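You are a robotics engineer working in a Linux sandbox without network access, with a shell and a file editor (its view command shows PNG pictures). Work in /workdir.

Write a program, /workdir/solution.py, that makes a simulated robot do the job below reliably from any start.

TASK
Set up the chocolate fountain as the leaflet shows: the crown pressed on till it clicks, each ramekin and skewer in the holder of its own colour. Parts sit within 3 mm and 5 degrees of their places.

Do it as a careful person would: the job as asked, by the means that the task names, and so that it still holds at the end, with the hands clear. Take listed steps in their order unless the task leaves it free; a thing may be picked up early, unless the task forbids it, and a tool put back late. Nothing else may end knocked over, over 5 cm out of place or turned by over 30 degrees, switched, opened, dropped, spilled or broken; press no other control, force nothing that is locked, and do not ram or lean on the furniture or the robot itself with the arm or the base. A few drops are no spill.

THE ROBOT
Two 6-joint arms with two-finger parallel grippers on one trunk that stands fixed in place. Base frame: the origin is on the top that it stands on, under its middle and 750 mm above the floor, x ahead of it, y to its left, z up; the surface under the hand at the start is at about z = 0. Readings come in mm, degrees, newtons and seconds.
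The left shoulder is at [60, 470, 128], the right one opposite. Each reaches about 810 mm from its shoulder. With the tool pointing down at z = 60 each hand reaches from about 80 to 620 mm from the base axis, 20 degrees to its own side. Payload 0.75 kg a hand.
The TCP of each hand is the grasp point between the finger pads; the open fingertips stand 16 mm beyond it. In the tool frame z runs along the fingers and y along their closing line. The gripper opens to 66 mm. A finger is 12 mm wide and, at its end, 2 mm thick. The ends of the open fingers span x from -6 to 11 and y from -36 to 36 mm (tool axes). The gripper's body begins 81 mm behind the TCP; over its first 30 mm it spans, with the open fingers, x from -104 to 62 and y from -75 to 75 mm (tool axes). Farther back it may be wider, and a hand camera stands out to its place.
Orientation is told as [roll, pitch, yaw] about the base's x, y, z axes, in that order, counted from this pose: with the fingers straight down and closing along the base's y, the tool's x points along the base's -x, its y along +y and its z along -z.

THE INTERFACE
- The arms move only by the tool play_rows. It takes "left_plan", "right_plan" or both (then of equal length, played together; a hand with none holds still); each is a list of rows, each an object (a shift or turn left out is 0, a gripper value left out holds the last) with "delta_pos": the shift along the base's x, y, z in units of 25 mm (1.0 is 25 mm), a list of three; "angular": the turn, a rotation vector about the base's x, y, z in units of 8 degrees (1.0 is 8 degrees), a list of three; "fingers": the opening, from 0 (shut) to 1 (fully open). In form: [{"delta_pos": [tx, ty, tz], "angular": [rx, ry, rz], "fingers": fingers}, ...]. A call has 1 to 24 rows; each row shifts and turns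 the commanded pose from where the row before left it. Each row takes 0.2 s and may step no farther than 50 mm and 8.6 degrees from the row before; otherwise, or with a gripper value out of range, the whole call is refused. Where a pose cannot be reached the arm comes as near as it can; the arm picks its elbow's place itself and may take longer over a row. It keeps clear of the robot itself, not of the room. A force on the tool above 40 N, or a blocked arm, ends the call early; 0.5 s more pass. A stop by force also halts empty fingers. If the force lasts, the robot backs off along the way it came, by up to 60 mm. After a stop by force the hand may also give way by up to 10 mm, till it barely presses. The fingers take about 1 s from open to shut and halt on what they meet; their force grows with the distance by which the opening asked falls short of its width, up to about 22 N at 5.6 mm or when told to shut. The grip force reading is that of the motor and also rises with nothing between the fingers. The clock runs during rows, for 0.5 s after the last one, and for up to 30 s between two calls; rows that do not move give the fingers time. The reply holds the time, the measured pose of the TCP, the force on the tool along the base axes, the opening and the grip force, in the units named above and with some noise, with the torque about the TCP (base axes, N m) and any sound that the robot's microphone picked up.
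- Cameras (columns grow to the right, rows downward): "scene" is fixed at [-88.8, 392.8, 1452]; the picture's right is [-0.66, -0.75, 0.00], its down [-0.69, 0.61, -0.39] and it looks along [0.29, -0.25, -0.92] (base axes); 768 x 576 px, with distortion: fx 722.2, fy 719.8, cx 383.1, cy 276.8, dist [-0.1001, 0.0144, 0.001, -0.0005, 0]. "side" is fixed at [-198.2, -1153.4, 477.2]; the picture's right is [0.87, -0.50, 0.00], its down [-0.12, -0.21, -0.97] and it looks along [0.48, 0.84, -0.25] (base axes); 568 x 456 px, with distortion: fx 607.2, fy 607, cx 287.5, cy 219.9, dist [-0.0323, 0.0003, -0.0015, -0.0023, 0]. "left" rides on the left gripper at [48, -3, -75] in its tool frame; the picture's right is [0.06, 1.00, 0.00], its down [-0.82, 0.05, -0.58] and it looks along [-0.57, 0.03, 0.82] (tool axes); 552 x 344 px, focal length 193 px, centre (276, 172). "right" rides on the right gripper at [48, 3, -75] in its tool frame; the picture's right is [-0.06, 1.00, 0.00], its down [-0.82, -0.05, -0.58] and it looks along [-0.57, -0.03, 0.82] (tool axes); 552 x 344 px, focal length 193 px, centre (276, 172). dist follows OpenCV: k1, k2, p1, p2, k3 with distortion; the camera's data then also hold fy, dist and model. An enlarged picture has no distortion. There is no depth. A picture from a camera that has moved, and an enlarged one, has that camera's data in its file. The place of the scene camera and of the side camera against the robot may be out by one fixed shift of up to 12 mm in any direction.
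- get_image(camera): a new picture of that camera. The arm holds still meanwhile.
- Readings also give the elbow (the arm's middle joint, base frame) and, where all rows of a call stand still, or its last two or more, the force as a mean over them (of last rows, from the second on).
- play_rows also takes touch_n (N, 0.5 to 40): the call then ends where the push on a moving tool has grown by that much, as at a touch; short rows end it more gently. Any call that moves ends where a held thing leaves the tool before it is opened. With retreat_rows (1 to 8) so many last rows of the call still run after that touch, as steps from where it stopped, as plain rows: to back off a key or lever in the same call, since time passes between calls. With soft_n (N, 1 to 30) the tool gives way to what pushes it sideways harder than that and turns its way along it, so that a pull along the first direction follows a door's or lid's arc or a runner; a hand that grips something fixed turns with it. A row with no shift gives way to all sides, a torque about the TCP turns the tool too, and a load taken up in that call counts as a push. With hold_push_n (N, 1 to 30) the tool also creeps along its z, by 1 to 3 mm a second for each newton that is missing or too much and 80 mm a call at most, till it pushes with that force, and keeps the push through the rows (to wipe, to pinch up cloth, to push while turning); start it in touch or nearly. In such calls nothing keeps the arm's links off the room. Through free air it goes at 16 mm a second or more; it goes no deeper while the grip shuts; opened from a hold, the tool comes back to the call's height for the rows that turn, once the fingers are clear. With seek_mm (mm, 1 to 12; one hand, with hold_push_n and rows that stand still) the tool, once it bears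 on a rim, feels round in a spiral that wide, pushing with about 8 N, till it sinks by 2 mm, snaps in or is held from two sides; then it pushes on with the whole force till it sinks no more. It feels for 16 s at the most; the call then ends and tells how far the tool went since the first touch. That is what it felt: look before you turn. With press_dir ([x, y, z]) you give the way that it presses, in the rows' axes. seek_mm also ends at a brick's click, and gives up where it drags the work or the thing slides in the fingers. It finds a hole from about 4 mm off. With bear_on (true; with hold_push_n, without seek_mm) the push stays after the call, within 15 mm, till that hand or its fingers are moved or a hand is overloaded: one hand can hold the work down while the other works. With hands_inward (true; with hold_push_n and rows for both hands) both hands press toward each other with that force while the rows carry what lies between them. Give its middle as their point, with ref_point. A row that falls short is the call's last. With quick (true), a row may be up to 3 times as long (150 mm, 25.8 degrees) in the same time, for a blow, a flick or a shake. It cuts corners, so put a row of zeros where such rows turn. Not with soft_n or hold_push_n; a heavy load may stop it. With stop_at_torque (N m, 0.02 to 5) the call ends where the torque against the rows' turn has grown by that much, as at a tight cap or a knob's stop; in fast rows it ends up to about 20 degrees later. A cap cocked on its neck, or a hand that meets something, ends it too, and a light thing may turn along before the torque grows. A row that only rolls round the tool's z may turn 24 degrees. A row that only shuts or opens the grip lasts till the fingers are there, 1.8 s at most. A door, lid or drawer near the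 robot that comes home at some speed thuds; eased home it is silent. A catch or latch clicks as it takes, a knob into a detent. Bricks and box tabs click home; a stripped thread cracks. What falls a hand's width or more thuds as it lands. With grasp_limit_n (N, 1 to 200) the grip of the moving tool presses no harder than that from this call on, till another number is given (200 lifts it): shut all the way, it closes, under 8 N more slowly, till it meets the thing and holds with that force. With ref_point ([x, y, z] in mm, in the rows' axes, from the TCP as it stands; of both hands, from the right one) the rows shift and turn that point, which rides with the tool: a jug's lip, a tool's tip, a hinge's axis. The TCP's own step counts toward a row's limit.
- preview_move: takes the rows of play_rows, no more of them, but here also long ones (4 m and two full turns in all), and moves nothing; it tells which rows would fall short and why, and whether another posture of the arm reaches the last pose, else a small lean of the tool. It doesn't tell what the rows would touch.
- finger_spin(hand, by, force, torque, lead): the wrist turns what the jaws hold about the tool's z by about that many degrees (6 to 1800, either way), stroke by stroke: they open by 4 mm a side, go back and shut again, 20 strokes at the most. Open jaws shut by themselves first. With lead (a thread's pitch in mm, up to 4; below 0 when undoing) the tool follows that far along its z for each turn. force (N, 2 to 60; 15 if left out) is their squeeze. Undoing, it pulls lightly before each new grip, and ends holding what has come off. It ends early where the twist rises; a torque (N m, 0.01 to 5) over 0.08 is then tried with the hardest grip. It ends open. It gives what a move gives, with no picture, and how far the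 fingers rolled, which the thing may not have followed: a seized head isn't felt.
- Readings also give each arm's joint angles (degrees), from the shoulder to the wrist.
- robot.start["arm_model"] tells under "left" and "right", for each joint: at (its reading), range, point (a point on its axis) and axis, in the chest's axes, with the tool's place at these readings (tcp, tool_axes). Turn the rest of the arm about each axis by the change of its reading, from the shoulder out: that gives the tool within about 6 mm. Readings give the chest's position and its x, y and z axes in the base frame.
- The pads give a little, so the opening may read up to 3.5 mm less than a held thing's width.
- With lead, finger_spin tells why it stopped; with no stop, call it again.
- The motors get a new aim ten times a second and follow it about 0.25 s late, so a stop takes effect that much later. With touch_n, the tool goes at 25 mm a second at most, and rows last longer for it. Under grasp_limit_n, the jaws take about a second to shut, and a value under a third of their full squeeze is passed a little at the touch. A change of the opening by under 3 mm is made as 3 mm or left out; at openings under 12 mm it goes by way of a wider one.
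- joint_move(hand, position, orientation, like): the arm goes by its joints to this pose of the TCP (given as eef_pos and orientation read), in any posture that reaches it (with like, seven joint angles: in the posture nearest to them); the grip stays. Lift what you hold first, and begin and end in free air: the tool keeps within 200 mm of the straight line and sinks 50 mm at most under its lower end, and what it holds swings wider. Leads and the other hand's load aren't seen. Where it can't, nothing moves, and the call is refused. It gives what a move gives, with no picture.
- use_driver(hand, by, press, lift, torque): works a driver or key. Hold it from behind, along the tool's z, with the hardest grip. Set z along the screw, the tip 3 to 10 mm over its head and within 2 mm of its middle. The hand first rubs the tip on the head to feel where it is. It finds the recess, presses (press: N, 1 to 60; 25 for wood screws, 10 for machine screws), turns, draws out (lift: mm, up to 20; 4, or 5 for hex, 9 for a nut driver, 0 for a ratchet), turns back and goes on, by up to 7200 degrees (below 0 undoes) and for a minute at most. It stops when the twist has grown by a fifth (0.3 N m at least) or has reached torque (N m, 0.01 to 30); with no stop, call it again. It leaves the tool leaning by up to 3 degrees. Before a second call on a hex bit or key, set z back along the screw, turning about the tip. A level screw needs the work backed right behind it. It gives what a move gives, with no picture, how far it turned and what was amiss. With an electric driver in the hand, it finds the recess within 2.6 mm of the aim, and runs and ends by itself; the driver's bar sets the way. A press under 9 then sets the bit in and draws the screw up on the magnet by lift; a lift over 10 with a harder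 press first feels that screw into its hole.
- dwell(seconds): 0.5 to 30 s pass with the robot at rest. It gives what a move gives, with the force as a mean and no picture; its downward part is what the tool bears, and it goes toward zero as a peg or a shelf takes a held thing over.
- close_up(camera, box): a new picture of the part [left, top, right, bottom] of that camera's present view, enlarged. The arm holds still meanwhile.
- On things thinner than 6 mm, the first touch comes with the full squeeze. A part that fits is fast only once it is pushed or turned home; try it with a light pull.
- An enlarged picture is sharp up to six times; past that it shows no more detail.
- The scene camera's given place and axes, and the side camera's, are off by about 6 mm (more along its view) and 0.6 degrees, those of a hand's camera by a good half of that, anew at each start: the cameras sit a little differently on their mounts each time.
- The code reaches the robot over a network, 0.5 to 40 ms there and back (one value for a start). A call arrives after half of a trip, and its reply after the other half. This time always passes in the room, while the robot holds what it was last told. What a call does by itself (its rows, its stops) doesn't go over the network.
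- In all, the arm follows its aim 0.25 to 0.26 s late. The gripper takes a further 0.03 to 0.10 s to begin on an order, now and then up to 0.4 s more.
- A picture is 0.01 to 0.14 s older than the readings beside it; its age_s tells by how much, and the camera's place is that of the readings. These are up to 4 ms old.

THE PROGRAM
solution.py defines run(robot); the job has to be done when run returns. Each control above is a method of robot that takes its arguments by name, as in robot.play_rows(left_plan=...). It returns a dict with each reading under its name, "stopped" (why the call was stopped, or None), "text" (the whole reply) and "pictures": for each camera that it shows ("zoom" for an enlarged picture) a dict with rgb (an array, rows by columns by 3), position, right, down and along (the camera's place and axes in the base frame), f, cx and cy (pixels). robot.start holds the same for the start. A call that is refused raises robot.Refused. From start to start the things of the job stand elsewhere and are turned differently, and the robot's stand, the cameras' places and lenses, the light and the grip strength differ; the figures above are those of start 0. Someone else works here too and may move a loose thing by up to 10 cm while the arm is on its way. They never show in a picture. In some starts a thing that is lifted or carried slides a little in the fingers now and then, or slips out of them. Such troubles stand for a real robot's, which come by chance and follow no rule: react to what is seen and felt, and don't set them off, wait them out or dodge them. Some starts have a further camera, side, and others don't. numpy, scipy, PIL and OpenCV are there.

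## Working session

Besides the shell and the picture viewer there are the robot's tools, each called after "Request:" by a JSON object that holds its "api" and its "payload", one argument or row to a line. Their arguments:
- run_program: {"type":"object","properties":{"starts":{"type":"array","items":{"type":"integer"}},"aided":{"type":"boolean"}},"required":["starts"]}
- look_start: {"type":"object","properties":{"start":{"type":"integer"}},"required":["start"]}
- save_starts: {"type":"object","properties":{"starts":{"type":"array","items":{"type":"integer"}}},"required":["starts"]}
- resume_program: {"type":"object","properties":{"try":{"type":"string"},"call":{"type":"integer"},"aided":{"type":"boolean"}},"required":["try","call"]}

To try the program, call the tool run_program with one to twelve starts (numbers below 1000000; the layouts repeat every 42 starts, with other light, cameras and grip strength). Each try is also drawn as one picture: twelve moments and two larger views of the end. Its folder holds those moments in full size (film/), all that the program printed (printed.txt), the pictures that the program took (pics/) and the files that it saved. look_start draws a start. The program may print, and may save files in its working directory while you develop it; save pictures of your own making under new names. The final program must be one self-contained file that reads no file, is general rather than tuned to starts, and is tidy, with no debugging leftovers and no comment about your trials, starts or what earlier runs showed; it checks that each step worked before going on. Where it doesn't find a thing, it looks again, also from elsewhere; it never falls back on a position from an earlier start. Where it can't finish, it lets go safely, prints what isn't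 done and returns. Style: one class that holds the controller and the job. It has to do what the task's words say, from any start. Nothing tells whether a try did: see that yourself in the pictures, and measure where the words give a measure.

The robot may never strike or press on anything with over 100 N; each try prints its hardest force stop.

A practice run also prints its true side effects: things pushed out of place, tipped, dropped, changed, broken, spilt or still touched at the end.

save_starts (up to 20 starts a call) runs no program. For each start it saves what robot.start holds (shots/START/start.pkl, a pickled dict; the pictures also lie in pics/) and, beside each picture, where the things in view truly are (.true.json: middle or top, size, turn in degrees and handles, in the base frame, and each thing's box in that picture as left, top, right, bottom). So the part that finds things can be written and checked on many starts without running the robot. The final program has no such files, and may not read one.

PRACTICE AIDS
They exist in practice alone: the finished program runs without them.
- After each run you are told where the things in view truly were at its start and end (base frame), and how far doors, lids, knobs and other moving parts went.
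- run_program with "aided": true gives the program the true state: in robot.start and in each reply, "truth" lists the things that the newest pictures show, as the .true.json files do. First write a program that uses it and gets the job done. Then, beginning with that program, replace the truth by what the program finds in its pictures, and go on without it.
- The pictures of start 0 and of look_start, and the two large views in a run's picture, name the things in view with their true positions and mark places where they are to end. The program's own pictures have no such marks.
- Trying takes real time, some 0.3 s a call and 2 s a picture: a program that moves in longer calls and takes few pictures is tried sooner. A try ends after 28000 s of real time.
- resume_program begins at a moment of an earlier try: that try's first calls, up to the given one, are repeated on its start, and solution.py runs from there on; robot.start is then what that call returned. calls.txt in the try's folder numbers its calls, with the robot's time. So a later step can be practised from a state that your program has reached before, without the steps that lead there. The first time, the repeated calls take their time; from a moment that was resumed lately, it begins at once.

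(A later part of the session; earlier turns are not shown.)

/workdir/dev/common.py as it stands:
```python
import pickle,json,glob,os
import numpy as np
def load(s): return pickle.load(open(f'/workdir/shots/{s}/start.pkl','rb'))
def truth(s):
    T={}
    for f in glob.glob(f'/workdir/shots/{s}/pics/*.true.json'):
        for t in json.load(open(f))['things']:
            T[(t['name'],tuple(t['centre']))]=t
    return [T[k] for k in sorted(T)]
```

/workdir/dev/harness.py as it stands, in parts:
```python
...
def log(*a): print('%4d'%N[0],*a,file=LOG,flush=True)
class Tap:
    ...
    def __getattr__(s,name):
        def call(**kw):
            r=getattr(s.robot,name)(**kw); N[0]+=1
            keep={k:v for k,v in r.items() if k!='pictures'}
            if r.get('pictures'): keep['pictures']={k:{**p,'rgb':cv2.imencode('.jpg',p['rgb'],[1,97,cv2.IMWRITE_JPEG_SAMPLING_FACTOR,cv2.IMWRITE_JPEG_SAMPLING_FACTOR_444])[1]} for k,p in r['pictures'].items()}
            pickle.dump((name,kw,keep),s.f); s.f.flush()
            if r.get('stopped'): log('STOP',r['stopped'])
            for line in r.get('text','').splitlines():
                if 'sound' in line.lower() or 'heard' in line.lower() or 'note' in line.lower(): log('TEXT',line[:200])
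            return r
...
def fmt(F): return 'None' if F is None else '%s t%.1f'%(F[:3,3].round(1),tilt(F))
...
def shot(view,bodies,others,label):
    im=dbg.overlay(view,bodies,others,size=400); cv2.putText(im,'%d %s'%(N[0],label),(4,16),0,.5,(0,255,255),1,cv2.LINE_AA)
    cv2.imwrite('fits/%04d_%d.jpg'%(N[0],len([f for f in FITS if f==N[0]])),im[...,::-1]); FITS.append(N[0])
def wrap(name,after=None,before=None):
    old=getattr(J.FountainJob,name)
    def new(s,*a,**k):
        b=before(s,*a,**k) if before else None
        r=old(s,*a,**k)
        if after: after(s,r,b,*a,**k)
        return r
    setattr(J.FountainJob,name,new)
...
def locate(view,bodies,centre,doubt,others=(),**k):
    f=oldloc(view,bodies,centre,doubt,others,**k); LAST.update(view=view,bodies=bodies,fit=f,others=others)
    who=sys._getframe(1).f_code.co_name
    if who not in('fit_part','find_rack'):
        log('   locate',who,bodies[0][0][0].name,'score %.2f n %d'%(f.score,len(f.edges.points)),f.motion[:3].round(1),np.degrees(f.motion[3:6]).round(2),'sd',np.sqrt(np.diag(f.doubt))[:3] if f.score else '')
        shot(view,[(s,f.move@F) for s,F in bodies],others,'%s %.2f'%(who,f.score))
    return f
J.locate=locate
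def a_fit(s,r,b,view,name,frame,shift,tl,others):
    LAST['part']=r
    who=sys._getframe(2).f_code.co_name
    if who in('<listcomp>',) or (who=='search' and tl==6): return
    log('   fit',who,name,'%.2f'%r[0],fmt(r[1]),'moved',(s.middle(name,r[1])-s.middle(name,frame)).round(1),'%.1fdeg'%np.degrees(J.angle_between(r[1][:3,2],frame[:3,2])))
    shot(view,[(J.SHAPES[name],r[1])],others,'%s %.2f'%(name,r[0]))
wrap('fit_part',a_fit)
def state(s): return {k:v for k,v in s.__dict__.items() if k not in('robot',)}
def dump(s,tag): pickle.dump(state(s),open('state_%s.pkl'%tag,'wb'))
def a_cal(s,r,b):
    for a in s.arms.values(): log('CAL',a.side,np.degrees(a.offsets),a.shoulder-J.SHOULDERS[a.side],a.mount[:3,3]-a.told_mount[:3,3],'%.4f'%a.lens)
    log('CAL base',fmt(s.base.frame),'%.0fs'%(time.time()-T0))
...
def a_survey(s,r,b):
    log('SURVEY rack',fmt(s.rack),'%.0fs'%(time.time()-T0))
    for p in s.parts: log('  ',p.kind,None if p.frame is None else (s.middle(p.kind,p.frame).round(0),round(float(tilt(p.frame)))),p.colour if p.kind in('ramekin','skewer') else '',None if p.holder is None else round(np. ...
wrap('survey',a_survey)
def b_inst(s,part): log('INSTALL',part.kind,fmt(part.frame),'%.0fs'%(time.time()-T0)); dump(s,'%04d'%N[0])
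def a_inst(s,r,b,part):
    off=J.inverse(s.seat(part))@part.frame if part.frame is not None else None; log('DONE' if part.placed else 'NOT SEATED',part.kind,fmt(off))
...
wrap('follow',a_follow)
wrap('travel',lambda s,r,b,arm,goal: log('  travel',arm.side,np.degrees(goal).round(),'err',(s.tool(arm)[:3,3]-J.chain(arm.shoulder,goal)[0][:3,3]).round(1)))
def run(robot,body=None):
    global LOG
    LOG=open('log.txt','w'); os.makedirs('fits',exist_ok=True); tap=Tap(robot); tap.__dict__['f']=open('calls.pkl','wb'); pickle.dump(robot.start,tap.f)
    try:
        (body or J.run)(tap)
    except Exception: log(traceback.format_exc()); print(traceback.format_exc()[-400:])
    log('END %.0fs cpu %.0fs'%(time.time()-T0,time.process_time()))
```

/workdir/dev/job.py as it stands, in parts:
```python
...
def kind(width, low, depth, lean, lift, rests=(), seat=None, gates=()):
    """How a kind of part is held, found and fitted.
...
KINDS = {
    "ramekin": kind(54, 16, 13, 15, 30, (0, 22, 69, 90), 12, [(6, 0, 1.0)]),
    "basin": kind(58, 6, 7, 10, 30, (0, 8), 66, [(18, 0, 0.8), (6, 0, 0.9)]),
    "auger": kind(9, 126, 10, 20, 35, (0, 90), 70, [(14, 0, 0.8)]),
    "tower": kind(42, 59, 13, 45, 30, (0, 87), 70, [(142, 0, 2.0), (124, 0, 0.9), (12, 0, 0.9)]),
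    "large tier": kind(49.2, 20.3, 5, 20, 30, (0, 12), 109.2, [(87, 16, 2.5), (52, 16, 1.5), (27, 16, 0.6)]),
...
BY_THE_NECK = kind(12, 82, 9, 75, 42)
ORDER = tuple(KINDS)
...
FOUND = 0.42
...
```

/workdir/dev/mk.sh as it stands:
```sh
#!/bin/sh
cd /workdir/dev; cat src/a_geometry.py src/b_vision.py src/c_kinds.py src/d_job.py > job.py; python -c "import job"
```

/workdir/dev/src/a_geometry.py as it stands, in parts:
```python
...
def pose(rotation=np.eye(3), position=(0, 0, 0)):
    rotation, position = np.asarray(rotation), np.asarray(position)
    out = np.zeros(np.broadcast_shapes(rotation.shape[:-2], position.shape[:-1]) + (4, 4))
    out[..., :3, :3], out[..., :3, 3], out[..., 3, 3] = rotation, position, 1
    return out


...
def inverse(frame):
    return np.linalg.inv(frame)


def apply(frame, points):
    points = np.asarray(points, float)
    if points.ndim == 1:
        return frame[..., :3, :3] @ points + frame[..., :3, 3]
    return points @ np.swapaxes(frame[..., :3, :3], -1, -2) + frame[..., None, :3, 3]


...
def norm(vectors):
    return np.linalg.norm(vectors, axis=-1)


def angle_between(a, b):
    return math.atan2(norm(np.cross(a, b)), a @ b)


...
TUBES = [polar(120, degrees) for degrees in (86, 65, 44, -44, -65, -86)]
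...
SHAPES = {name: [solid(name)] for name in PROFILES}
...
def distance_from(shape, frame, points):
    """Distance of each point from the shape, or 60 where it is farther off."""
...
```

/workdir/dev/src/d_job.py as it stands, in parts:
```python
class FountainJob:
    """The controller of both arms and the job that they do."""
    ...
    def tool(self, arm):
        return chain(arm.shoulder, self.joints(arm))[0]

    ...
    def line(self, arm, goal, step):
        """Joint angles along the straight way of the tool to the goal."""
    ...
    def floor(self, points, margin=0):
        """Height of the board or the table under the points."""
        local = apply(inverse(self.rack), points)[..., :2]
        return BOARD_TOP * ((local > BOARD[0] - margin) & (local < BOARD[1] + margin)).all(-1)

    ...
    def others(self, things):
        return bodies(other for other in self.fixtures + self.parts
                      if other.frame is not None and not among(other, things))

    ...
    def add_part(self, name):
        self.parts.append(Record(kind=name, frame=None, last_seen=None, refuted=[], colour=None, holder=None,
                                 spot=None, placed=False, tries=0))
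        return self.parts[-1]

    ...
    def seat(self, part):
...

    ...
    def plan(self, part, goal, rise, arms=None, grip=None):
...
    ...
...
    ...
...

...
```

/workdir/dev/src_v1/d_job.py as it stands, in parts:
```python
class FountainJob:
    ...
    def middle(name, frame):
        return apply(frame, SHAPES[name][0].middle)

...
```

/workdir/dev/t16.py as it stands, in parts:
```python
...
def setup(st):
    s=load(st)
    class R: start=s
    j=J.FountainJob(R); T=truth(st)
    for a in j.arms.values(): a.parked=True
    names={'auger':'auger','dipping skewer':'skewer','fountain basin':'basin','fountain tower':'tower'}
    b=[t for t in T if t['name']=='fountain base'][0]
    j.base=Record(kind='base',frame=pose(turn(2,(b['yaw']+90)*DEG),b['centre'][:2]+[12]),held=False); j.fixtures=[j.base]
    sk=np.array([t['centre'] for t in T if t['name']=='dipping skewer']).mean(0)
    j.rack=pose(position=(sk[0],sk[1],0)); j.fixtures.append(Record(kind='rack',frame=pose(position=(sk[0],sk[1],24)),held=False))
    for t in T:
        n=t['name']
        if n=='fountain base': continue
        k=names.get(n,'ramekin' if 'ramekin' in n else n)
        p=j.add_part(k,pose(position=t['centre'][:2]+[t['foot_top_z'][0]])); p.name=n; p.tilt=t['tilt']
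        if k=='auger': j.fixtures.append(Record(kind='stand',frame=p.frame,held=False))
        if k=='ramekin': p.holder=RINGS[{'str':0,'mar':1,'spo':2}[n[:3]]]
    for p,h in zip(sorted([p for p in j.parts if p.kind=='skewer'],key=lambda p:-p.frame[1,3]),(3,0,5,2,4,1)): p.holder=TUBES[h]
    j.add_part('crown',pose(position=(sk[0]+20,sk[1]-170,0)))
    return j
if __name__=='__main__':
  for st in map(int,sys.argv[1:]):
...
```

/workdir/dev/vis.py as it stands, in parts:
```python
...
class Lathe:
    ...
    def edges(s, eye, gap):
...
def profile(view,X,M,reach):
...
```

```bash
        """Finds the parts; any that doesn't show yet is sought again when its turn comes."""
        looks, scans = self.looks(WORKSPACE, 45), {}
        tiles = next(looks)
        if not any(self.find_rack(some) for some in itertools.chain([tiles], looks)):
            raise RuntimeError("the skewers' rack doesn't show")
        for arm in self.arms.values():
            self.park(arm)
        for name in ("basin",) + ON_THE_TOWER[:3] + ("tower", "auger") + ("ramekin",) * 3 + ("crown",):
            part = self.add_part(name)
            if self.search(part, tiles, KINDS[name].rests, scans) and name == "auger":
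                self.fixtures.append(Record(kind="stand", frame=pose(position=(*part.frame[:2, 3], 2 * BOARD_TOP))))
        self.parts.sort(key=lambda part: ORDER.index(part.kind))
        self.match_colours()

    def find_again(self, part):
        """Seeks a part that is not where it was: there first, then all over the table and the base."""
        for arm in self.arms.values():
            self.park(arm)
        guesses = [(part.last_seen, 5, 8)] if part.last_seen is not None else []
        if part.kind not in HOLDERS or part.holder is not None:
            guesses.append((self.seat(part), (3, 3, 8), 6))
        fits = [self.look_closer("scene", part, *guess) for guess in guesses]
        fit = max(fits, key=lambda fit: fit.score, default=None)
        if not (fit and fit.score > 0.65 and self.note(part, fit)):
            places = WORKSPACE + [self.base.frame[:3, 3] + height * UP for height in (12, 80)]
            tilts = KINDS[part.kind].rests + ((45, 135, 180) if part.tries else ())
            if not any(self.search(part, tiles, tilts, {}) for tiles in self.looks(places, 45)):
                part.refuted.clear()
                raise RuntimeError("the " + part.kind + " can't be found")
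        self.match_colours()

    @staticmethod
    def lose(part):
        if part.frame is not None:
            part.last_seen, part.frame, part.placed = part.frame, None, False

    def review(self, parts):
        """Checks with the scene camera that parts in plain sight are where they should be."""
        def is_missing(fit):
            return len(fit.edges.points) >= 30 and fit.score < FOUND

        parts = [part for part in parts if part.frame is not None and not among(part, self.held())]
        if parts:
            view = self.take_view("scene", np.concatenate([outline(part) for part in parts]), 15)
            for part in parts:
                shift = 1.2 if part.placed else 2.5
                if (is_missing(self.fit_part(view, part, part.frame, shift, shift))
                        and is_missing(self.look_closer("scene", part, part.frame, shift, shift))):
                    self.lose(part)

    def review_base(self):
        """Follows the base, and what stands on it, if the scene camera shows that it has moved."""
        placed, frame = [part for part in self.parts if part.placed], self.base.frame
        view = self.take_view("scene", frame[:3, 3], 170)
        fit = locate(view, bodies([self.base]), frame[:3, 3], doubt_of(frame, (3, 3, 0.1), 0.02, 1.5),
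                     self.others([self.base]))
        move = fit.move
        if fit.score < FOUND - 0.1 and len(fit.edges.points) > 100:
            found = self.find_base()
            move = pose(turn(2, math.atan2(found[1, 0], found[0, 0])), (*found[:2, 3], BOARD_TOP)) @ inverse(frame)
        if norm(apply(move @ frame, circle(120, 0, 4)) - apply(frame, circle(120, 0, 4))).max() > 1.5:
            for thing in [self.base] + placed:
                thing.frame = move @ thing.frame

    # ------------------------------------------------------------ choosing grips

    def held(self):
        return [arm.part for arm in self.arms.values() if arm.part]

    def seat(self, part):
        """Where the part is to go: its place on the base, or a spot where it is set aside."""
        if part.spot is not None:
            return part.spot
        holder = HOLDERS[part.kind][0][part.holder] if part.kind in HOLDERS else 0
        return self.base.frame @ pose(position=KINDS[part.kind].seat * UP + holder)

    def lift_for(self, part, grip):
        """How far the part has to be raised to come free, also from the fountain itself."""
        off = apply(inverse(self.seat(part)), part.frame[:3, 3])
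        return max(grip.lift, (KINDS[part.kind].rise - off[2]) * (norm(off[:2]) < 15))

    def hold_for(self, part, grip, lean):
        """The part's pose in the tool's frame when the tool leans by so many degrees from its axis."""
        rotation, point = turn(1, -lean * DEG) @ DOWNWARD, apply(part.frame, (grip.low + 6) * UP)
        depth = min(grip.depth, max(3.0, point[2] - self.floor(point) - 1.5))
        height = grip.low + depth * math.cos(lean * DEG) + 6.25 * abs(math.sin(lean * DEG))
        return inverse(pose(rotation, height * UP - rotation @ (3.2, 0, FINGER[0, 0] - depth)))

    @staticmethod
    def wide_enough(grip):
        return min(FULL_OPENING, max(grip.width + 12, 24))

    @staticmethod
    def way_out(tool, frame, name):
        """The shift that takes the open fingers off a part."""
        back = -tool[..., :3, 2] + 0.4 * UP
        tips = apply(inverse(frame), apply(tool, (3, 0, FINGER[0, 0])))
        above = np.maximum(0, SHAPES[name][0].profile[:, 1].max() - tips[..., 2])
        return back / norm(back)[..., None] * (28 + np.minimum(above, 25))[..., None]

    def stances(self, arm, part, grip, hold, frame, rise, spins):
        """Cost and tool pose for each way round a part at frame: to come or go open, and to lift or lower it."""
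        tools = frame @ pose(turn(2, spins)) @ inverse(hold)
        out, joints = self.way_out(tools, frame, part.kind), solve(arm.shoulder, tools)
        moves = [solve(arm.shoulder, shifted(tools, shift), joints)
                 for shift in (out / 2, out, rise * UP / 2, rise * UP)]
        cost = strain(joints)
        for moved in moves:
            cost = np.maximum(cost, strain(moved))
            cost[abs(moved - joints).max(1) > 50 * DEG] = np.inf
        able = np.flatnonzero(cost < np.inf)
        if len(able):
            was, part.frame = part.frame, frame
            away = [] if self.other(arm).part and frame is was else [self.other(arm)]
            gaps = [self.clearance(arm, posture[able], self.wide_enough(grip), ignore=away, close=[part]) + more
                    for posture, more in ((joints, 0), (moves[0], 0), (moves[1], -3))]
            gaps += [self.clearance(arm, posture[able], grip.width, ignore=away + [part]) for posture in moves[2:]]
            gaps, part.frame = np.array(gaps), was
            cost[able] += np.where(gaps.min(0) < 2.5, np.inf, (np.maximum(0, 14 - gaps) ** 2).sum(0) / 50)
        return cost, tools

    def best_stance(self, arm, part, grip, hold, frame, rise, near=None):
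        """Cost and tool pose of the cheapest stance; with near, among those close to that tool pose."""
        spins, extra = np.arange(0, 360, 10) * DEG, 0
        if frame[2, 2] < 0.9:
            spins = np.r_[spins, math.atan2(frame[2, 1], frame[2, 0]) + np.array([0, np.pi])]
        if near is not None:
            between = inverse(frame) @ near @ hold
            turns = np.array([0, -5, 5, -10, 10, -15, 15])
            spins = math.atan2(between[1, 0] - between[0, 1], between[0, 0] + between[1, 1]) + turns * DEG
            extra = abs(turns) / 5
        cost, tools = self.stances(arm, part, grip, hold, frame, rise, spins)
        return cost.min(), tools[(cost + extra).argmin()]

    def plan(self, part, goal, rise, arms=None, grip=None):
        """The best arm and lean to take the part where it lies and bring it to the goal; cost inf if none."""
        grip, best = grip or KINDS[part.kind], Record(cost=np.inf)
        lift = 0 if among(part, self.held()) else self.lift_for(part, grip)
        for lean in sorted(range(-90, 91, 5), key=lambda lean: abs(lean - grip.lean)):
            hold = self.hold_for(part, grip, lean)
            for arm in arms or self.arms.values():
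                cost = ((lean - grip.lean) / 30) ** 2
                if cost < best.cost:
                    more, tool = self.best_stance(arm, part, grip, hold, part.frame, lift)
                    cost += more
                if cost < best.cost:
                    cost += self.best_stance(arm, part, grip, hold, goal, rise)[0]
                if cost < best.cost:
                    best = Record(cost=cost, arm=arm, grip=grip, hold=hold, tool=tool, lift=lift, lean=lean)
        return best

    def spare_poses(self, part):
        """Poses in which the part can be set down with room round it: upright ones, then lying ones."""
        grid = np.array([(x, y, 0.0) for x in range(130, int(self.rack[0, 3]) - 70, 15) for y in range(-400, 401, 15)])
        reach = SHAPES[part.kind][0].radius + 8
        level = self.floor(grid, reach) == self.floor(grid, -reach)
        grid[:, 2] = self.floor(grid)
        room = np.minimum.reduce([norm(grid[:, :2] - shoulder[:2]) - 170 for shoulder in SHOULDERS.values()]
                                 + [norm(grid[:, :2]) - 90])
        for thing in self.fixtures + self.parts:
            if thing is not part and thing.frame is not None:
                for item in SHAPES[thing.kind]:
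                    room = np.minimum(room, norm((grid - apply(thing.frame, item.at + item.middle))[:, :2]) - item.radius)
        grid, room = grid[level & (room > reach)], room[level & (room > reach)]
        merit = np.minimum(room - reach, 35) - 0.1 * norm(grid - self.base.frame[:3, 3] * (0.8, 0.3, 1))
        spots = grid[peaks(grid, merit, 6, 70)] if len(grid) else []
        if part.kind == "skewer":
            poses = [self.fixtures[1].frame @ pose(position=socket) for socket in SOCKETS]
            poses = [frame for frame in poses if self.is_free(part, frame)][:1]
        else:
            poses = [pose(position=spot) for spot in spots]
        lying = KINDS[part.kind].rests[-1]
        for spot in spots[:2] if lying > 80 else ():
            frames = self.resting_poses(part.kind, lying, spot)
            poses += list(frames[::len(frames) // 6])
        return poses

    def plan_relay(self, part, limit):
        """A plan that sets the part down where a second grip can bring it home, both cheaper than limit."""
        was, best = part.frame, Record(cost=np.inf)
        for spot in self.spare_poses(part):
            part.frame = spot
            onward = self.plan(part, self.seat(part), KINDS[part.kind].rise).cost
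            part.frame = was
            if onward < min(limit, best.cost):
                plan = self.plan(part, spot, KINDS[part.kind].lift)
                plan.cost, plan.spot = max(plan.cost, onward), spot
                best = plan if plan.cost < min(limit, best.cost) else best
            if best.cost < 4:
                break
        return best

    # ------------------------------------------------------------ taking

    def close_in(self, arm, part, plan):
        """Looks at the part from close by and grips it."""
        tool, planned = plan.tool, middle(part.kind, part.frame)
        arm.opening = self.wide_enough(plan.grip)
        self.approach(arm, tool, self.way_out(tool, part.frame, part.kind))
        if not self.look_at(arm.side, part, 3, 3):
            part.refuted.append(planned)
            self.lose(part)
            raise RuntimeError("the " + part.kind + " is not where it was")
        if not self.held():
            near = [other for other in self.parts if other is not part and not other.placed
                    and other.frame is not None and norm(middle(other.kind, other.frame) - planned) < 230]
            self.review(near)
            if any(other.frame is None for other in near):
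                raise RuntimeError("something has been moved")
        cost, tool = self.best_stance(arm, part, plan.grip, plan.hold, part.frame, plan.lift, near=tool)
        if cost == np.inf:
            raise RuntimeError("no room for the fingers at the " + part.kind)
        out = self.way_out(tool, part.frame, part.kind)
        if norm(shifted(tool, out)[:3, 3] - self.tool(arm)[:3, 3]) > 10:
            self.approach(arm, tool, out)
            self.look_at(arm.side, part, 2, 2)
            tool = self.best_stance(arm, part, plan.grip, plan.hold, part.frame, plan.lift, near=tool)[1]
        self.glide(arm, shifted(tool, 0.6 * out))
        self.glide(arm, shifted(tool, 0.1 * out), step=8)
        self.settle(arm, tool, (3, 0, 8), 1.2, 0.8, 1.3)
        width = self.set_fingers(arm, 0)
        if not plan.grip.width - 6 < width < plan.grip.width + 4:
            raise RuntimeError("the grip on the " + part.kind + " failed")
        arm.part, arm.grip, arm.hold, arm.opening = part, plan.grip, inverse(self.tool(arm)) @ part.frame, width

    def fetch(self, part):
        """Picks the part up in the way that gets it to its place, directly or by a detour; gives the arm."""
        details = KINDS[part.kind]
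        plan = self.plan(part, self.seat(part), details.rise)
        if plan.cost > 4 and part.kind == "skewer":
            detour = self.plan(part, self.meeting(), 0, grip=BY_THE_NECK)
            plan = detour if detour.cost < plan.cost else plan
        if plan.cost > 10:
            detour = self.plan_relay(part, plan.cost - 3)
            plan = detour if detour.cost < plan.cost else plan
        if plan.cost == np.inf:
            self.lose(part)
            raise RuntimeError("no grip suits the " + part.kind)
        self.park(self.other(plan.arm))
        self.close_in(plan.arm, part, plan)
        part.spot = getattr(plan, "spot", None)
        self.glide(plan.arm, shifted(self.tool(plan.arm), plan.lift * UP), step=8)
        return plan.arm

    def meeting(self):
        """Where a skewer is passed from hand to hand: between the mast and the fountain."""
        return pose(position=(max(self.base.frame[0, 3] - 150, 160), 0, 150))

    def hand_over(self, giver):
        """Passes a skewer from the hand that reaches it to the hand that reaches its holder."""
        part, taker = giver.part, self.other(giver)
        self.look_in_hand(giver)
        cost, tool = self.best_stance(giver, part, giver.grip, giver.hold, self.meeting(), 0)
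        if cost == np.inf:
            raise RuntimeError("the skewer can't be held out")
        self.approach(giver, tool, 0)
        self.look_in_hand(giver)
        plan = self.plan(part, self.seat(part), KINDS[part.kind].rise, arms=[taker])
        if plan.cost == np.inf:
            raise RuntimeError("the other hand can't take the skewer")
        self.close_in(taker, part, plan)
        giver.part, giver.opening = None, 30
        self.set_fingers(giver, giver.opening)
        away = self.tool(giver)
        self.glide(giver, shifted(away, -60 * away[:3, 2]), step=15)
        self.park(giver)
        return taker

    # ------------------------------------------------------------ placing

    def align(self, arm, part, view, point):
        """Corrects the arm's model so that near a point it agrees with what the part goes on."""
        if part.kind in ON_THE_TOWER:
            group = [other for other in self.parts if other.placed and other.kind in ("tower",) + ON_THE_TOWER]
        else:
            group = [self.base] + [other for other in self.parts if other.placed and other.kind in ORDER[:2]]
        fit = locate(view, bodies(group), point, doubt_of(self.base.frame, 1.8, 0.4, 0.5), self.others(group))
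        if fit.score < FOUND or len(fit.edges.points) < 20:
            return False
        arm.shoulder, view.frame = arm.shoulder - fit.motion[:3], shifted(view.frame, -fit.motion[:3])
        part.frame = shifted(part.frame, -fit.motion[:3])
        return True

    def seat_view(self, arm, part):
        """A view of the part and the surroundings of its seat."""
        around = circle(30, -25, 8) if part.kind in ON_THE_TOWER else circle(90, 0, 8)
        return self.take_view(arm.side, np.r_[outline(part), apply(self.seat(part), around)], 15)

    def look_at_seat(self, arm, height):
        """Measures the part in the hand and what it goes on in one view.  False if the latter doesn't show."""
        part = arm.part
        part.frame = self.tool(arm) @ arm.hold
        view = self.seat_view(arm, part)
        self.look_in_hand(arm, view)
        return self.align(arm, part, view, apply(self.seat(part), height * UP))

    def over_seat(self, arm, height):
        """The tool's pose that holds its part so high over the seat, turned as it is now."""
        seat = self.seat(arm.part)
        frame = with_axis(self.tool(arm) @ arm.hold, seat[:3, 2])
        return pose(frame[:3, :3], seat[:3, 3] + height * UP) @ inverse(arm.hold)

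    def height(self, arm):
        """How high the held part is over its seat."""
        return apply(self.tool(arm), arm.hold[:3, 3])[2] - self.seat(arm.part)[2, 3]

    def press(self, arm, height, aside=0, stir=0.0):
        """Lowers the part toward a height, stirring it round at the end; tells the height it got to."""
        goal = shifted(self.over_seat(arm, height), aside)
        path = self.line(arm, goal, 4)
        if stir:
            turns = [polar(stir * min(1, k / 3, (18 - k) / 3), 45 * k) for k in range(1, 19)]
            path += list(solve(arm.shoulder, shifted(goal, np.array(turns)), path[-1]))
        self.follow(arm, path, learn=0)
        if self.reading[arm.side + "_opening"] < arm.opening - 6:
            raise RuntimeError("the " + arm.part.kind + " slipped out")
        return self.height(arm)

    def descend(self, arm, height):
        """Lowers the part in stages, so that it can't be forced if it jams."""
        while self.height(arm) > height + 6:
            aim = max(height, self.height(arm) - 24)
            if self.press(arm, aim) > aim + 6 and self.press(arm, aim, stir=2) > aim + 6:
                raise RuntimeError("the " + arm.part.kind + " jams")

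    def pass_gate(self, arm, height, level, aside):
        """Lines the part up over a narrow place and lowers it in; backs off and tries again if it sticks."""
        for attempt in range(6):
            self.descend(arm, height + 6)
            if self.height(arm) < height + 1.5:
                self.glide(arm, self.over_seat(arm, height + 6), step=6)
            if aside < 2:
                self.look_at_seat(arm, height + level)
            nudge = polar(2 * aside * (attempt > 1), 90 * attempt)
            self.settle(arm, shifted(self.over_seat(arm, height + 4), nudge), apply(arm.hold, level * UP),
                        aside, 2.5, 5)
            if (aside >= 2 or self.press(arm, height - 8, nudge) < height - 3.5
                    or self.press(arm, height - 9, nudge, stir=2.5) < height - 3.5):
                return
        raise RuntimeError("the " + arm.part.kind + " doesn't go in")

    def press_home(self, arm):
        """Presses the part down till it bears on its seat, and the crown till it clicks."""
        crown = arm.part.kind == "crown" and arm.part.spot is None
        for push in (4, 10, 16, 22, 28, 34) if crown else (4, 10):
            height = self.press(arm, -push)
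            if self.clicked if crown else 2 - push < height < 1.8:
                return
        if not crown and height > 1.8 and arm.part.spot is None:
            self.press(arm, -8, stir=2)

    def place(self, arm):
        """Brings the held part over its seat, lowers it home and lets it go."""
        part = arm.part
        details, home = KINDS[part.kind], part.spot is None
        rise = details.rise if home else details.lift
        self.look_in_hand(arm)
        cost, tool = self.best_stance(arm, part, arm.grip, arm.hold, self.seat(part), rise)
        if cost == np.inf:
            raise RuntimeError("the " + part.kind + " can't be placed as it is held")
        self.approach(arm, tool, rise * UP)
        if not home:
            self.look_in_hand(arm)
        elif not self.look_at_seat(arm, rise - 22):
            self.review_base()
        if norm(self.over_seat(arm, rise)[:2, 3] - self.tool(arm)[:2, 3]) > 20:
            raise RuntimeError("the " + part.kind + " is not over its place")
        self.glide(arm, self.over_seat(arm, rise - 8))
        for gate in details.gates if home else ():
            self.pass_gate(arm, *gate)
        self.descend(arm, 4)
        self.press_home(arm)
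        self.release(arm)
        view = self.seat_view(arm, part)
        if home:
            self.align(arm, part, view, part.frame[:3, 3])
        found, part.spot = self.look_at(arm.side, part, 1.5, 2, view), None
        if not found:
            self.lose(part)

    def release(self, arm):
        """Eases the push, opens the fingers and draws the hand away."""
        self.follow(arm, [self.joints(arm)], learn=0)
        part, tool = arm.part, self.tool(arm)
        part.frame = tool @ arm.hold
        arm.part, arm.opening = None, self.wide_enough(arm.grip)
        self.set_fingers(arm, arm.opening)
        self.glide(arm, shifted(tool, self.way_out(tool, part.frame, part.kind)), step=8)

    def check_seated(self, part):
        """Counts the part as placed if it was last seen in its seat."""
        if part.frame is not None:
            seat = self.seat(part)
            off = inverse(seat) @ part.frame
            seated = norm(off[:2, 3]) < 3.5 and abs(off[2, 3]) < 3 and angle_between(off[:3, 2], UP) < 4.5 * DEG
            part.placed = seated and (part.kind != "crown" or self.clicked or part.tries > 3)
            if part.placed:
                part.frame = pose(with_axis(part.frame, UP)[:3, :3], seat[:3, 3])
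        return part.placed

    # ------------------------------------------------------------ recovering

    def back_off(self, arm):
        """Takes the hand clear of the work, with its part if that is still between the fingers."""
        part = arm.part
        if part and self.set_fingers(arm, 0) < arm.opening - 6:
            part.frame, part.spot, arm.part = self.tool(arm) @ arm.hold, None, None
            self.lose(part)
        if arm.part:
            part.frame = self.tool(arm) @ arm.hold
            self.glide(arm, shifted(self.tool(arm), self.lift_for(part, arm.grip) * UP), step=8, learn=0)
        elif not arm.parked:
            self.set_fingers(arm, arm.opening)
            tool = self.tool(arm)
            if self.clearance(arm, self.joints(arm), arm.opening) < 15:
                self.glide(arm, shifted(tool, 15 * UP - 35 * tool[:3, 2]), step=8, learn=0)

    def set_aside(self, arm):
        """Puts the held part down in a free spot or, failing that, on whatever lies below."""
        part = arm.part
        for spot in self.spare_poses(part):
            if self.best_stance(arm, part, arm.grip, arm.hold, spot, KINDS[part.kind].lift)[0] < np.inf:
                part.spot = spot
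                self.attempt(self.place, arm)
                break
        if arm.part:
            for _ in range(30):
                goal = shifted(self.tool(arm), -15 * UP)
                if not self.follow(arm, self.line(arm, goal, 5), learn=0) or self.tool(arm)[2, 3] > goal[2, 3] + 7:
                    break
            self.release(arm)
            self.lose(part)
        part.spot = None

    def recover(self, part):
        """Gets back to a known state after a step went wrong."""
        for arm in sorted(self.arms.values(), key=lambda arm: arm.part is not None):
            self.attempt(self.back_off, arm)
        for arm in self.arms.values():
            if arm.part is None:
                self.park(arm)
            elif part.tries % 2 == 0:
                self.set_aside(arm)
                self.park(arm)
        if not self.held():
            self.review_all()

    def review_all(self):
        self.review_base()
        loose = [part for part in self.parts if part.frame is not None and not part.placed]
        for side in (-1, 1):
            self.review([part for part in loose if part.frame is not None
                         and side * (part.frame[1, 3] - self.base.frame[1, 3]) > 0])
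        self.review([part for part in self.parts if part.placed])

    def attempt(self, step, *arguments):
        """Runs a step and tells whether it got through."""
        try:
            step(*arguments)
        except self.troubles as trouble:
            self.last_trouble = str(trouble)
            return False
        return True

    # ------------------------------------------------------------ the whole job

    def get_ready(self):
        for arm in self.arms.values():
            self.park(arm)
        self.fixtures, self.parts, self.sightings, self.base, self.rack = [], [], [], None, None
        self.base = Record(kind="base", frame=self.find_base())
        self.fixtures.append(self.base)
        self.calibrate()
        self.register_scene()
        self.survey()

    def install(self, part):
        """Brings a part to its place, or a stage nearer to it."""
        arm = next((arm for arm in self.arms.values() if arm.part is part), None)
        if arm is None:
            for lost in self.parts:
                if lost is not part and lost.frame is None and lost.last_seen is not None:
                    self.attempt(self.find_again, lost)
            if part.frame is None:
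                self.find_again(part)
            if self.check_seated(part):
                return
            arm = self.fetch(part)
        self.place(self.hand_over(arm) if arm.grip is BY_THE_NECK else arm)
        self.check_seated(part)

    def finish(self):
        for arm in self.arms.values():
            if arm.part:
                self.attempt(self.set_aside, arm)
            self.park(arm)
        self.review_all()

    def run(self):
        if not any(self.attempt(self.get_ready) for _ in range(3)):
            print("Not done: nothing was set up, because", self.last_trouble)
            return
        for _ in range(3):
            while todo := [part for part in self.parts if not part.placed]:
                part = todo[0]
                part.tries += 1
                if part.tries > 10:
                    break
                if not self.attempt(self.install, part):
                    self.attempt(self.recover, part)
            self.attempt(self.finish)
            if todo or all(part.placed for part in self.parts):
                break
        left = [part.kind for part in self.parts if not part.placed]
        if left:
            print("Not in place:", ", ".join(left), "-", self.last_trouble)
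        elif not self.clicked:
            print("All parts are in place, but the crown was not heard to click.")
        else:
            print("The fountain is set up.")


def run(robot):
    FountainJob(robot).run()
E
python - <<'E'
p='/workdir/dev/src/c_kinds.py'; s=open(p).read()
s=s.replace("""CELL = 127
FOUND = 0.42
""",'''CELL = 127
FOUND = 0.42
# Views of the base for calibrating: bearing, lean and roll of the tool, aim past its middle, least distance.
LOOKOUTS = [(0, 5, 0, 0, 300), (-35, 20, 0, 0, 300), (-20, 30, 70, 0, 300), (0, 40, 110, 0, 280),
            (0, 25, 30, 0, 280), (15, -10, 0, 0, 280), (40, 20, 0, 0, 300), (20, 30, -70, 0, 300),
            (0, 40, -110, 0, 280), (0, 25, 0, 110, 220), (20, 15, 0, 70, 180), (0, 5, 0, 60, 180)]


def among(thing, things):
    return any(thing is other for other in things)


def bodies(things):
    return [(SHAPES[thing.kind], thing.frame) for thing in things]


def middle(name, frame):
    return apply(frame, SHAPES[name][0].middle)


def outline(part):
    return apply(part.frame, surface_points(part.kind))
''')
open(p,'w').write(s)
p='/workdir/dev/src/d_job.py'; s=open(p).read()
s=s.replace("""        self.clicked = False

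""","""        self.clicked = False
        self.last_trouble = "it would not stay in place"

""",1)
open(p,'w').write(s)
E
./mk.sh; grep -n "middle" src/a_geometry.py src/b_vision.py | head -20
```

```text
src/a_geometry.py:228:    middle = np.array([0, 0, (profile[:, 1].min() + profile[:, 1].max()) / 2])
src/a_geometry.py:229:    radius = np.hypot(profile[:, 0], profile[:, 1] - middle[2]).max()
src/a_geometry.py:230:    return Record(name=name, profile=profile, at=np.array(at, float), middle=middle, radius=radius)
src/a_geometry.py:252:        offset = points - apply(frame, item.at + item.middle)
src/a_geometry.py:254:        local = offset[near] @ frame[:3, :3] + item.middle
src/b_vision.py:44:            offset = points - apply(frame, item.at + item.middle)
src/b_vision.py:49:            start, ray = offset[near] @ frame[:3, :3] + item.middle, rays[near] @ frame[:3, :3]
src/b_vision.py:118:                item, local, gap * norm(local - item.at - item.middle) / view.focal)
```

```bash
cd /workdir/dev && python - <<'E'
p='src/d_job.py'; s=open(p).read()
a=s.index("        for thing in self.fixtures + self.parts:\n            if thing is not part and thing.frame is not None:\n                reach = SHAPES"); b=s.index("        return True\n\n    def search")
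s=s[:a]+'''        for thing in [self.base] + self.parts:
            if thing is not part and thing.frame is not None:
                alike = thing.kind == part.kind or not (thing is self.base or thing.placed)
                reach = max(0.6 * SHAPES[thing.kind][0].profile[:, 0].max(), 15)
                if alike and norm((centre - middle(thing.kind, thing.frame))[:2]) < reach:
                    return False
                if (distance_from(SHAPES[thing.kind], thing.frame, points) < 0.5).mean() > 0.2:
                    return False
'''+s[b:]
open(p,'w').write(s)
p='harness.py'; s=open(p).read()
a=s.index("def a_fit"); b=s.index("def state(s)")
s=s[:a]+'''def a_fit(s,r,b,view,part,frame,shift,tl):
    who=sys._getframe(2).f_code.co_name; name=part.kind
    if who in('<listcomp>','search','<genexpr>'): return
    if who=='review' and r.score>.55: return
    if who=='look_closer': who=sys._getframe(3).f_code.co_name
    log('   fit',who,view.camera,name,'%.2f n%d'%(r.score,len(r.edges.points)),fmt(r.frame),'moved',(J.middle(name,r.frame)-J.middle(name,frame)).round(1),'%.1fdeg'%np.degrees(J.angle_between(r.frame[:3,2],frame[:3,2])))
    shot(view,[(J.SHAPES[name],r.frame)],s.others([part]),'%s %.2f'%(name,r.score))
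wrap('fit_part',a_fit)
'''+s[b:]
s=s.replace("s.middle(p.kind","J.middle(p.kind").replace("None if p.holder is None else round(np.degrees(np.arctan2(p.holder[1],p.holder[0]))))","p.holder)")
s=s.replace("a.shoulder-J.SHOULDERS","a.home-J.SHOULDERS")
a=s.index("def a_inst"); b=s.index("wrap('travel'")
s=s[:a]+'''wrap('install',None,b_inst)
oldcs=J.FountainJob.check_seated
def cs(s,part):
    off=J.inverse(s.seat(part))@part.frame if part.frame is not None else None; r=oldcs(s,part)
    if off is None or J.norm(off[:3,3])<40: log('DONE' if r else 'NOT SEATED',part.kind,fmt(off))
    return r
J.FountainJob.check_seated=cs
def pl(r): return (r.arm.side,r.lean,round(float(r.cost),1)) if r.cost<np.inf else None
def a_plan(s,r,b,part,*a,**k):
    if sys._getframe(2).f_code.co_name!='plan_relay': log('  plan',pl(r),'%.1fs'%(time.time()-b))
wrap('plan',a_plan,lambda s,*a,**k: time.time())
wrap('plan_relay',lambda s,r,b,*a: log('  RELAY',pl(r),fmt(getattr(r,'spot',None)),'%.1fs'%(time.time()-b)),lambda s,*a,**k: time.time())
def a_settle(s,r,b,arm,goal,point,*a): log('  settle',N[0]-b,(J.apply(s.tool(arm),point)-J.apply(goal,point)).round(1))
wrap('settle',a_settle,lambda s,*a:N[0])
wrap('set_fingers',lambda s,r,b,arm,o: log('  grip',o,'->',r) if o==0 else 0)
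def a_press(s,r,b,arm,height,aside=0,stir=0): log('  stir' if stir else '  push','to %.0f h %.1f'%(height,r),'off',(J.apply(s.tool(arm),arm.hold[:3,3])-s.seat(arm.part)[:3,3])[:2].round(1),'F',s.reading[arm.side+'_ft_force'])
wrap('press',a_press)
def attempt(s,step,*a):
    try: step(*a)
    except s.troubles as t:
        s.last_trouble=str(t); log('TROUBLE',repr(t),'<',' '.join(f.name for f in traceback.extract_tb(t.__traceback__) if f.name not in('new','attempt')))
        if not isinstance(t,RuntimeError): log(traceback.format_exc())
        dump(s,'%04dt'%N[0]); return False
    return True
J.FountainJob.attempt=attempt
wrap('lose',None,lambda s,p: log('LOST',p.kind,fmt(p.frame))) if 0 else None
oldlose=J.FountainJob.lose
J.FountainJob.lose=staticmethod(lambda p: (log('LOST',p.kind,fmt(p.frame)),oldlose(p))[1])
wrap('find_again',lambda s,r,b,p: log('FOUND',p.kind,fmt(p.frame),p.holder))
'''+s[b:]
s=s.replace("if k not in('robot',)}","if k not in('robot','troubles')}")
s=s.replace("who not in('fit_part','find_rack')","who not in('fit_part','find_rack','find_base','<listcomp>')")
s=s.replace("log('TEXT',line[:200])","log('HEARD',line[:200])")
open(p,'w').write(s)
p='t16.py'; s=open(p).read()
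s=s[:s.index("if __name__")].replace(",held=False","").replace("p=j.add_part(k,pose(position=t['centre'][:2]+[t['foot_top_z'][0]]));","p=j.add_part(k); p.frame=pose(position=t['centre'][:2]+[t['foot_top_z'][0]]); p.centre=np.array(t['centre']);")
s=s.replace("RINGS[{'str':0,'mar':1,'spo':2}[n[:3]]]","{'str':0,'spo':1,'mar':2}[n[:3]]").replace("p.holder=TUBES[h]","p.holder=h").replace("j.add_part('crown',pose(position=(sk[0]+20,sk[1]-170,0)))","p=j.add_part('crown'); p.frame=pose(position=(sk[0]-18,sk[1]-190,0)); p.tilt=0; j.parts.sort(key=lambda p:ORDER.index(p.kind))")
s=s.replace("class R: start=s","class R: start=s; Refused=KeyError")
s+='''
def pl(r): return '%s%d/%.1f'%(r.arm.side[0],r.lean,r.cost) if r.cost<np.inf else 'NONE'
def decide(j,part):
    d=KINDS[part.kind]; plan=j.plan(part,j.seat(part),d.rise); txt=pl(plan)
    if plan.cost>4 and part.kind=='skewer':
        q=j.plan(part,j.meeting(),0,grip=BY_THE_NECK); txt+=' H:'+pl(q); plan=q if q.cost<plan.cost else plan
    if plan.cost>10:
        q=j.plan_relay(part,plan.cost-3); txt+=' R:'+pl(q)+(' t%d'%np.degrees(np.arccos(q.spot[2,2])) if q.cost<np.inf else '')
    return txt
if __name__=='__main__':
  for st in map(int,sys.argv[1:]):
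    j=setup(st); t=time.time(); out=[]
    for p in j.parts:
        if p.tilt>4: p.frame=pose(position=(*p.centre[:2],float(j.floor(p.centre))))
    for part in j.parts:
        out.append(part.kind[:3]+('(%d)'%part.tilt if part.tilt>4 else '')+' '+decide(j,part))
        part.frame=j.seat(part); part.placed=True
    print(st,j.base.frame[:2,3],', '.join(out),'%.0fs'%(time.time()-t),flush=True)
'''
open(p,'w').write(s)
E
./mk.sh && export OPENBLAS_NUM_THREADS=1 && (python t16.py 0 2 4 6 8 10 12 14 > o1.txt 2>&1 & python t16.py 1 3 5 7 9 11 13 40 > o2.txt 2>&1; wait); cat o1.txt o2.txt
```

```text
0 [397.  71.] ram r15/0.2, ram(22) r15/0.9, ram l25/0.6, bas l10/1.8, aug l20/0.0, tow l45/0.5, lar l20/2.4, med l20/3.0, sma r45/3.1, cro r45/2.1, ske NONE H:r90/0.4, ske NONE H:r90/0.5, ske r15/0.2, ske NONE H:r90/0.4, ske r35/0.6, ske r25/0.3 6s
2 [347.  71.] ram r15/0.2, ram r15/0.3, ram(69) l35/2.2, bas l10/1.8, aug l20/0.0, tow l40/0.2, lar l20/2.4, med l20/3.0, sma r35/2.8, cro r40/1.8, ske NONE H:r90/0.5, ske NONE H:r90/0.8, ske r15/0.2, ske NONE H:r90/0.5, ske r25/0.3, ske r15/0.2 6s
4 [347.  21.] ram r15/0.2, ram r15/0.3, ram r20/0.8, bas l10/1.8, aug l20/0.1, tow r35/1.0, lar l20/2.4, med l20/3.1, sma r25/1.9, cro r30/1.0, ske NONE H:r90/0.5, ske NONE H:r90/0.5, ske r15/0.2, ske r60/5.8 H:r90/0.5, ske r20/0.2, ske r15/0.2 6s
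6 [397.  21.] ram r15/0.2, ram r15/0.3, ram(90) r25/2.2, bas l15/1.9, aug l30/0.1, tow r45/1.2, lar l25/2.7, med l25/3.5, sma r30/2.5, cro r35/1.4, ske NONE H:r90/0.4, ske NONE H:r90/0.6, ske r15/0.2, ske r65/6.8 H:r90/0.4, ske r25/0.3, ske r15/0.2 5s
8 [347.  71.] ram r15/0.2, ram r15/0.3, ram l25/0.4, bas l10/1.8, aug l20/0.0, tow l40/0.2, lar l20/2.4, med l20/3.0, sma r35/2.7, cro r40/1.8, ske NONE H:r90/0.5, ske NONE H:r90/0.6, ske r15/0.2, ske NONE H:r90/0.5, ske r25/0.3, ske r15/0.2 5s
10 [347.  71.] ram r15/0.2, ram r15/0.3, ram l20/0.2, bas l10/1.8, aug l20/0.0, tow l40/0.2, lar l20/2.4, med l20/3.0, sma r35/3.4, cro r40/1.8, ske NONE H:r90/0.5, ske NONE H:r90/0.6, ske r15/0.2, ske l65/9.2 H:r90/0.5, ske r25/0.3, ske r15/0.2 6s
12 [397.  21.] ram r15/0.2, ram r15/0.3, ram(90) r25/2.3, bas l15/1.9, aug l30/0.1, tow r45/1.2, lar l25/2.5, med l25/3.4, sma NONE R:NONE, cro r35/1.4, ske NONE H:r90/0.4, ske NONE H:r90/0.6, ske r15/0.2, ske r65/6.8 H:r90/0.4, ske r25/0.3, ske r15/0.2 12s
14 [397.  21.] ram r15/0.2, ram r15/0.3, ram r25/1.8, bas l15/1.9, aug l30/0.1, tow r45/1.2, lar l25/2.6, med l25/3.5, sma r30/2.4, cro r35/1.4, ske NONE H:r90/0.4, ske NONE H:r90/0.5, ske r15/0.2, ske r65/6.7 H:r90/0.4, ske r25/0.3, ske r15/0.2 6s
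1 [347.  71.] ram r15/0.2, ram(24) r15/0.3, ram(23) r35/4.0, bas l10/1.8, aug l20/0.0, tow l40/0.2, lar l20/2.4, med l20/3.0, sma r35/2.8, cro r40/1.8, ske NONE H:r90/0.5, ske NONE H:r90/0.6, ske r15/0.2, ske l65/9.2 H:r90/0.5, ske r25/0.3, ske r15/0.2 6s
3 [397. -29.] ram r15/0.2, ram r15/0.3, ram r15/0.5, bas l20/2.0, aug l35/0.4, tow r35/0.7, lar(10) l35/3.7, med r40/3.3, sma r25/1.6, cro r25/0.6, ske r75/8.1 H:r90/0.4, ske NONE H:r90/0.5, ske r15/0.2, ske r50/3.6, ske r20/0.2, ske r15/0.2 5s
5 [347.  71.] ram(90) r10/0.4, ram(22) r15/0.3, ram(90) r35/3.5, bas l10/1.8, aug l20/0.0, tow l40/0.2, lar(10) l15/2.4, med l20/3.0, sma r30/4.3, cro r40/1.8, ske NONE H:r90/0.5, ske NONE H:r90/0.6, ske r15/0.2, ske l65/9.2 H:r90/0.5, ske r25/0.3, ske r15/0.2 6s
7 [397.  21.] ram r15/0.2, ram(23) r15/0.9, ram(21) l30/1.4, bas l15/1.9, aug l30/0.1, tow r45/1.2, lar(9) l25/2.5, med l25/3.5, sma r30/2.4, cro r35/1.4, ske NONE H:r90/0.4, ske NONE H:r90/0.6, ske r15/0.2, ske r65/6.8 H:r90/0.4, ske r25/0.3, ske r15/0.2 6s
9 [297.  71.] ram r15/0.2, ram(69) r10/0.9, ram l20/0.2, bas l10/1.8, aug l20/0.0, tow l40/0.3, lar l20/2.4, med l20/3.0, sma r30/2.4, cro r35/1.5, ske NONE H:r90/0.7, ske NONE H:r90/0.9, ske r15/0.2, ske l50/5.6 H:r90/0.4, ske r20/0.2, ske r15/0.2 6s
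11 [347. -29.] ram r15/0.2, ram r15/0.3, ram r10/0.3, bas l15/1.9, aug l30/0.2, tow r30/0.5, lar l30/3.0, med r35/3.2, sma r20/1.3, cro r20/0.3, ske r60/6.1 H:r85/0.5, ske NONE H:r90/0.6, ske r15/0.2, ske r45/3.1, ske r15/0.2, ske r15/0.2 5s
13 [347.  71.] ram r15/0.2, ram r15/0.3, ram(90) l20/0.8, bas l10/1.8, aug l20/0.0, tow l40/0.2, lar(10) l15/2.4, med l20/3.0, sma r35/2.7, cro r40/1.8, ske NONE H:r90/0.5, ske NONE H:r90/0.8, ske r15/0.2, ske NONE H:r90/0.5, ske r25/0.3, ske r15/0.2 6s
40 [314.  85.] ram r40/4.0, ram l40/2.7, ram l20/0.6, bas l10/1.8, aug l20/0.0, tow l40/0.3, lar(12) l20/2.4, med l20/3.0, sma r35/2.7, cro r40/1.8, ske r30/0.6, ske r20/0.4, ske r20/0.2, ske r40/1.5, ske r15/0.2, ske r15/0.2 5s
```

```bash
cd /workdir/dev && python - <<'E'
p='harness.py'; s=open(p).read()
s=s.replace("log('END %.0fs cpu %.0fs'%(time.time()-T0,time.process_time()))","import resource; log('END %.0fs cpu %.0fs mem %dMB'%(time.time()-T0,time.process_time(),resource.getrusage(resource.RUSAGE_SELF).ru_maxrss/1024))")
open(p,'w').write(s)
E
cat > s.sh <<'E'
#!/bin/bash
# summary of runs
for r in "$@"; do d=$(ls -d /workdir/runs/$(printf %03d $r)_*); echo "== $(basename $d): $(tail -1 $d/printed.txt | cut -c1-150)"; grep -a 'TROUBLE\|STOP\|NOT SEATED\|LOST\|FOUND\|RELAY\|END\|Traceback\|stir' $d/log.txt | cut -c1-${W:-190} | head -${H:-25}; done
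E
chmod +x s.sh
```

```text
(no output)
```

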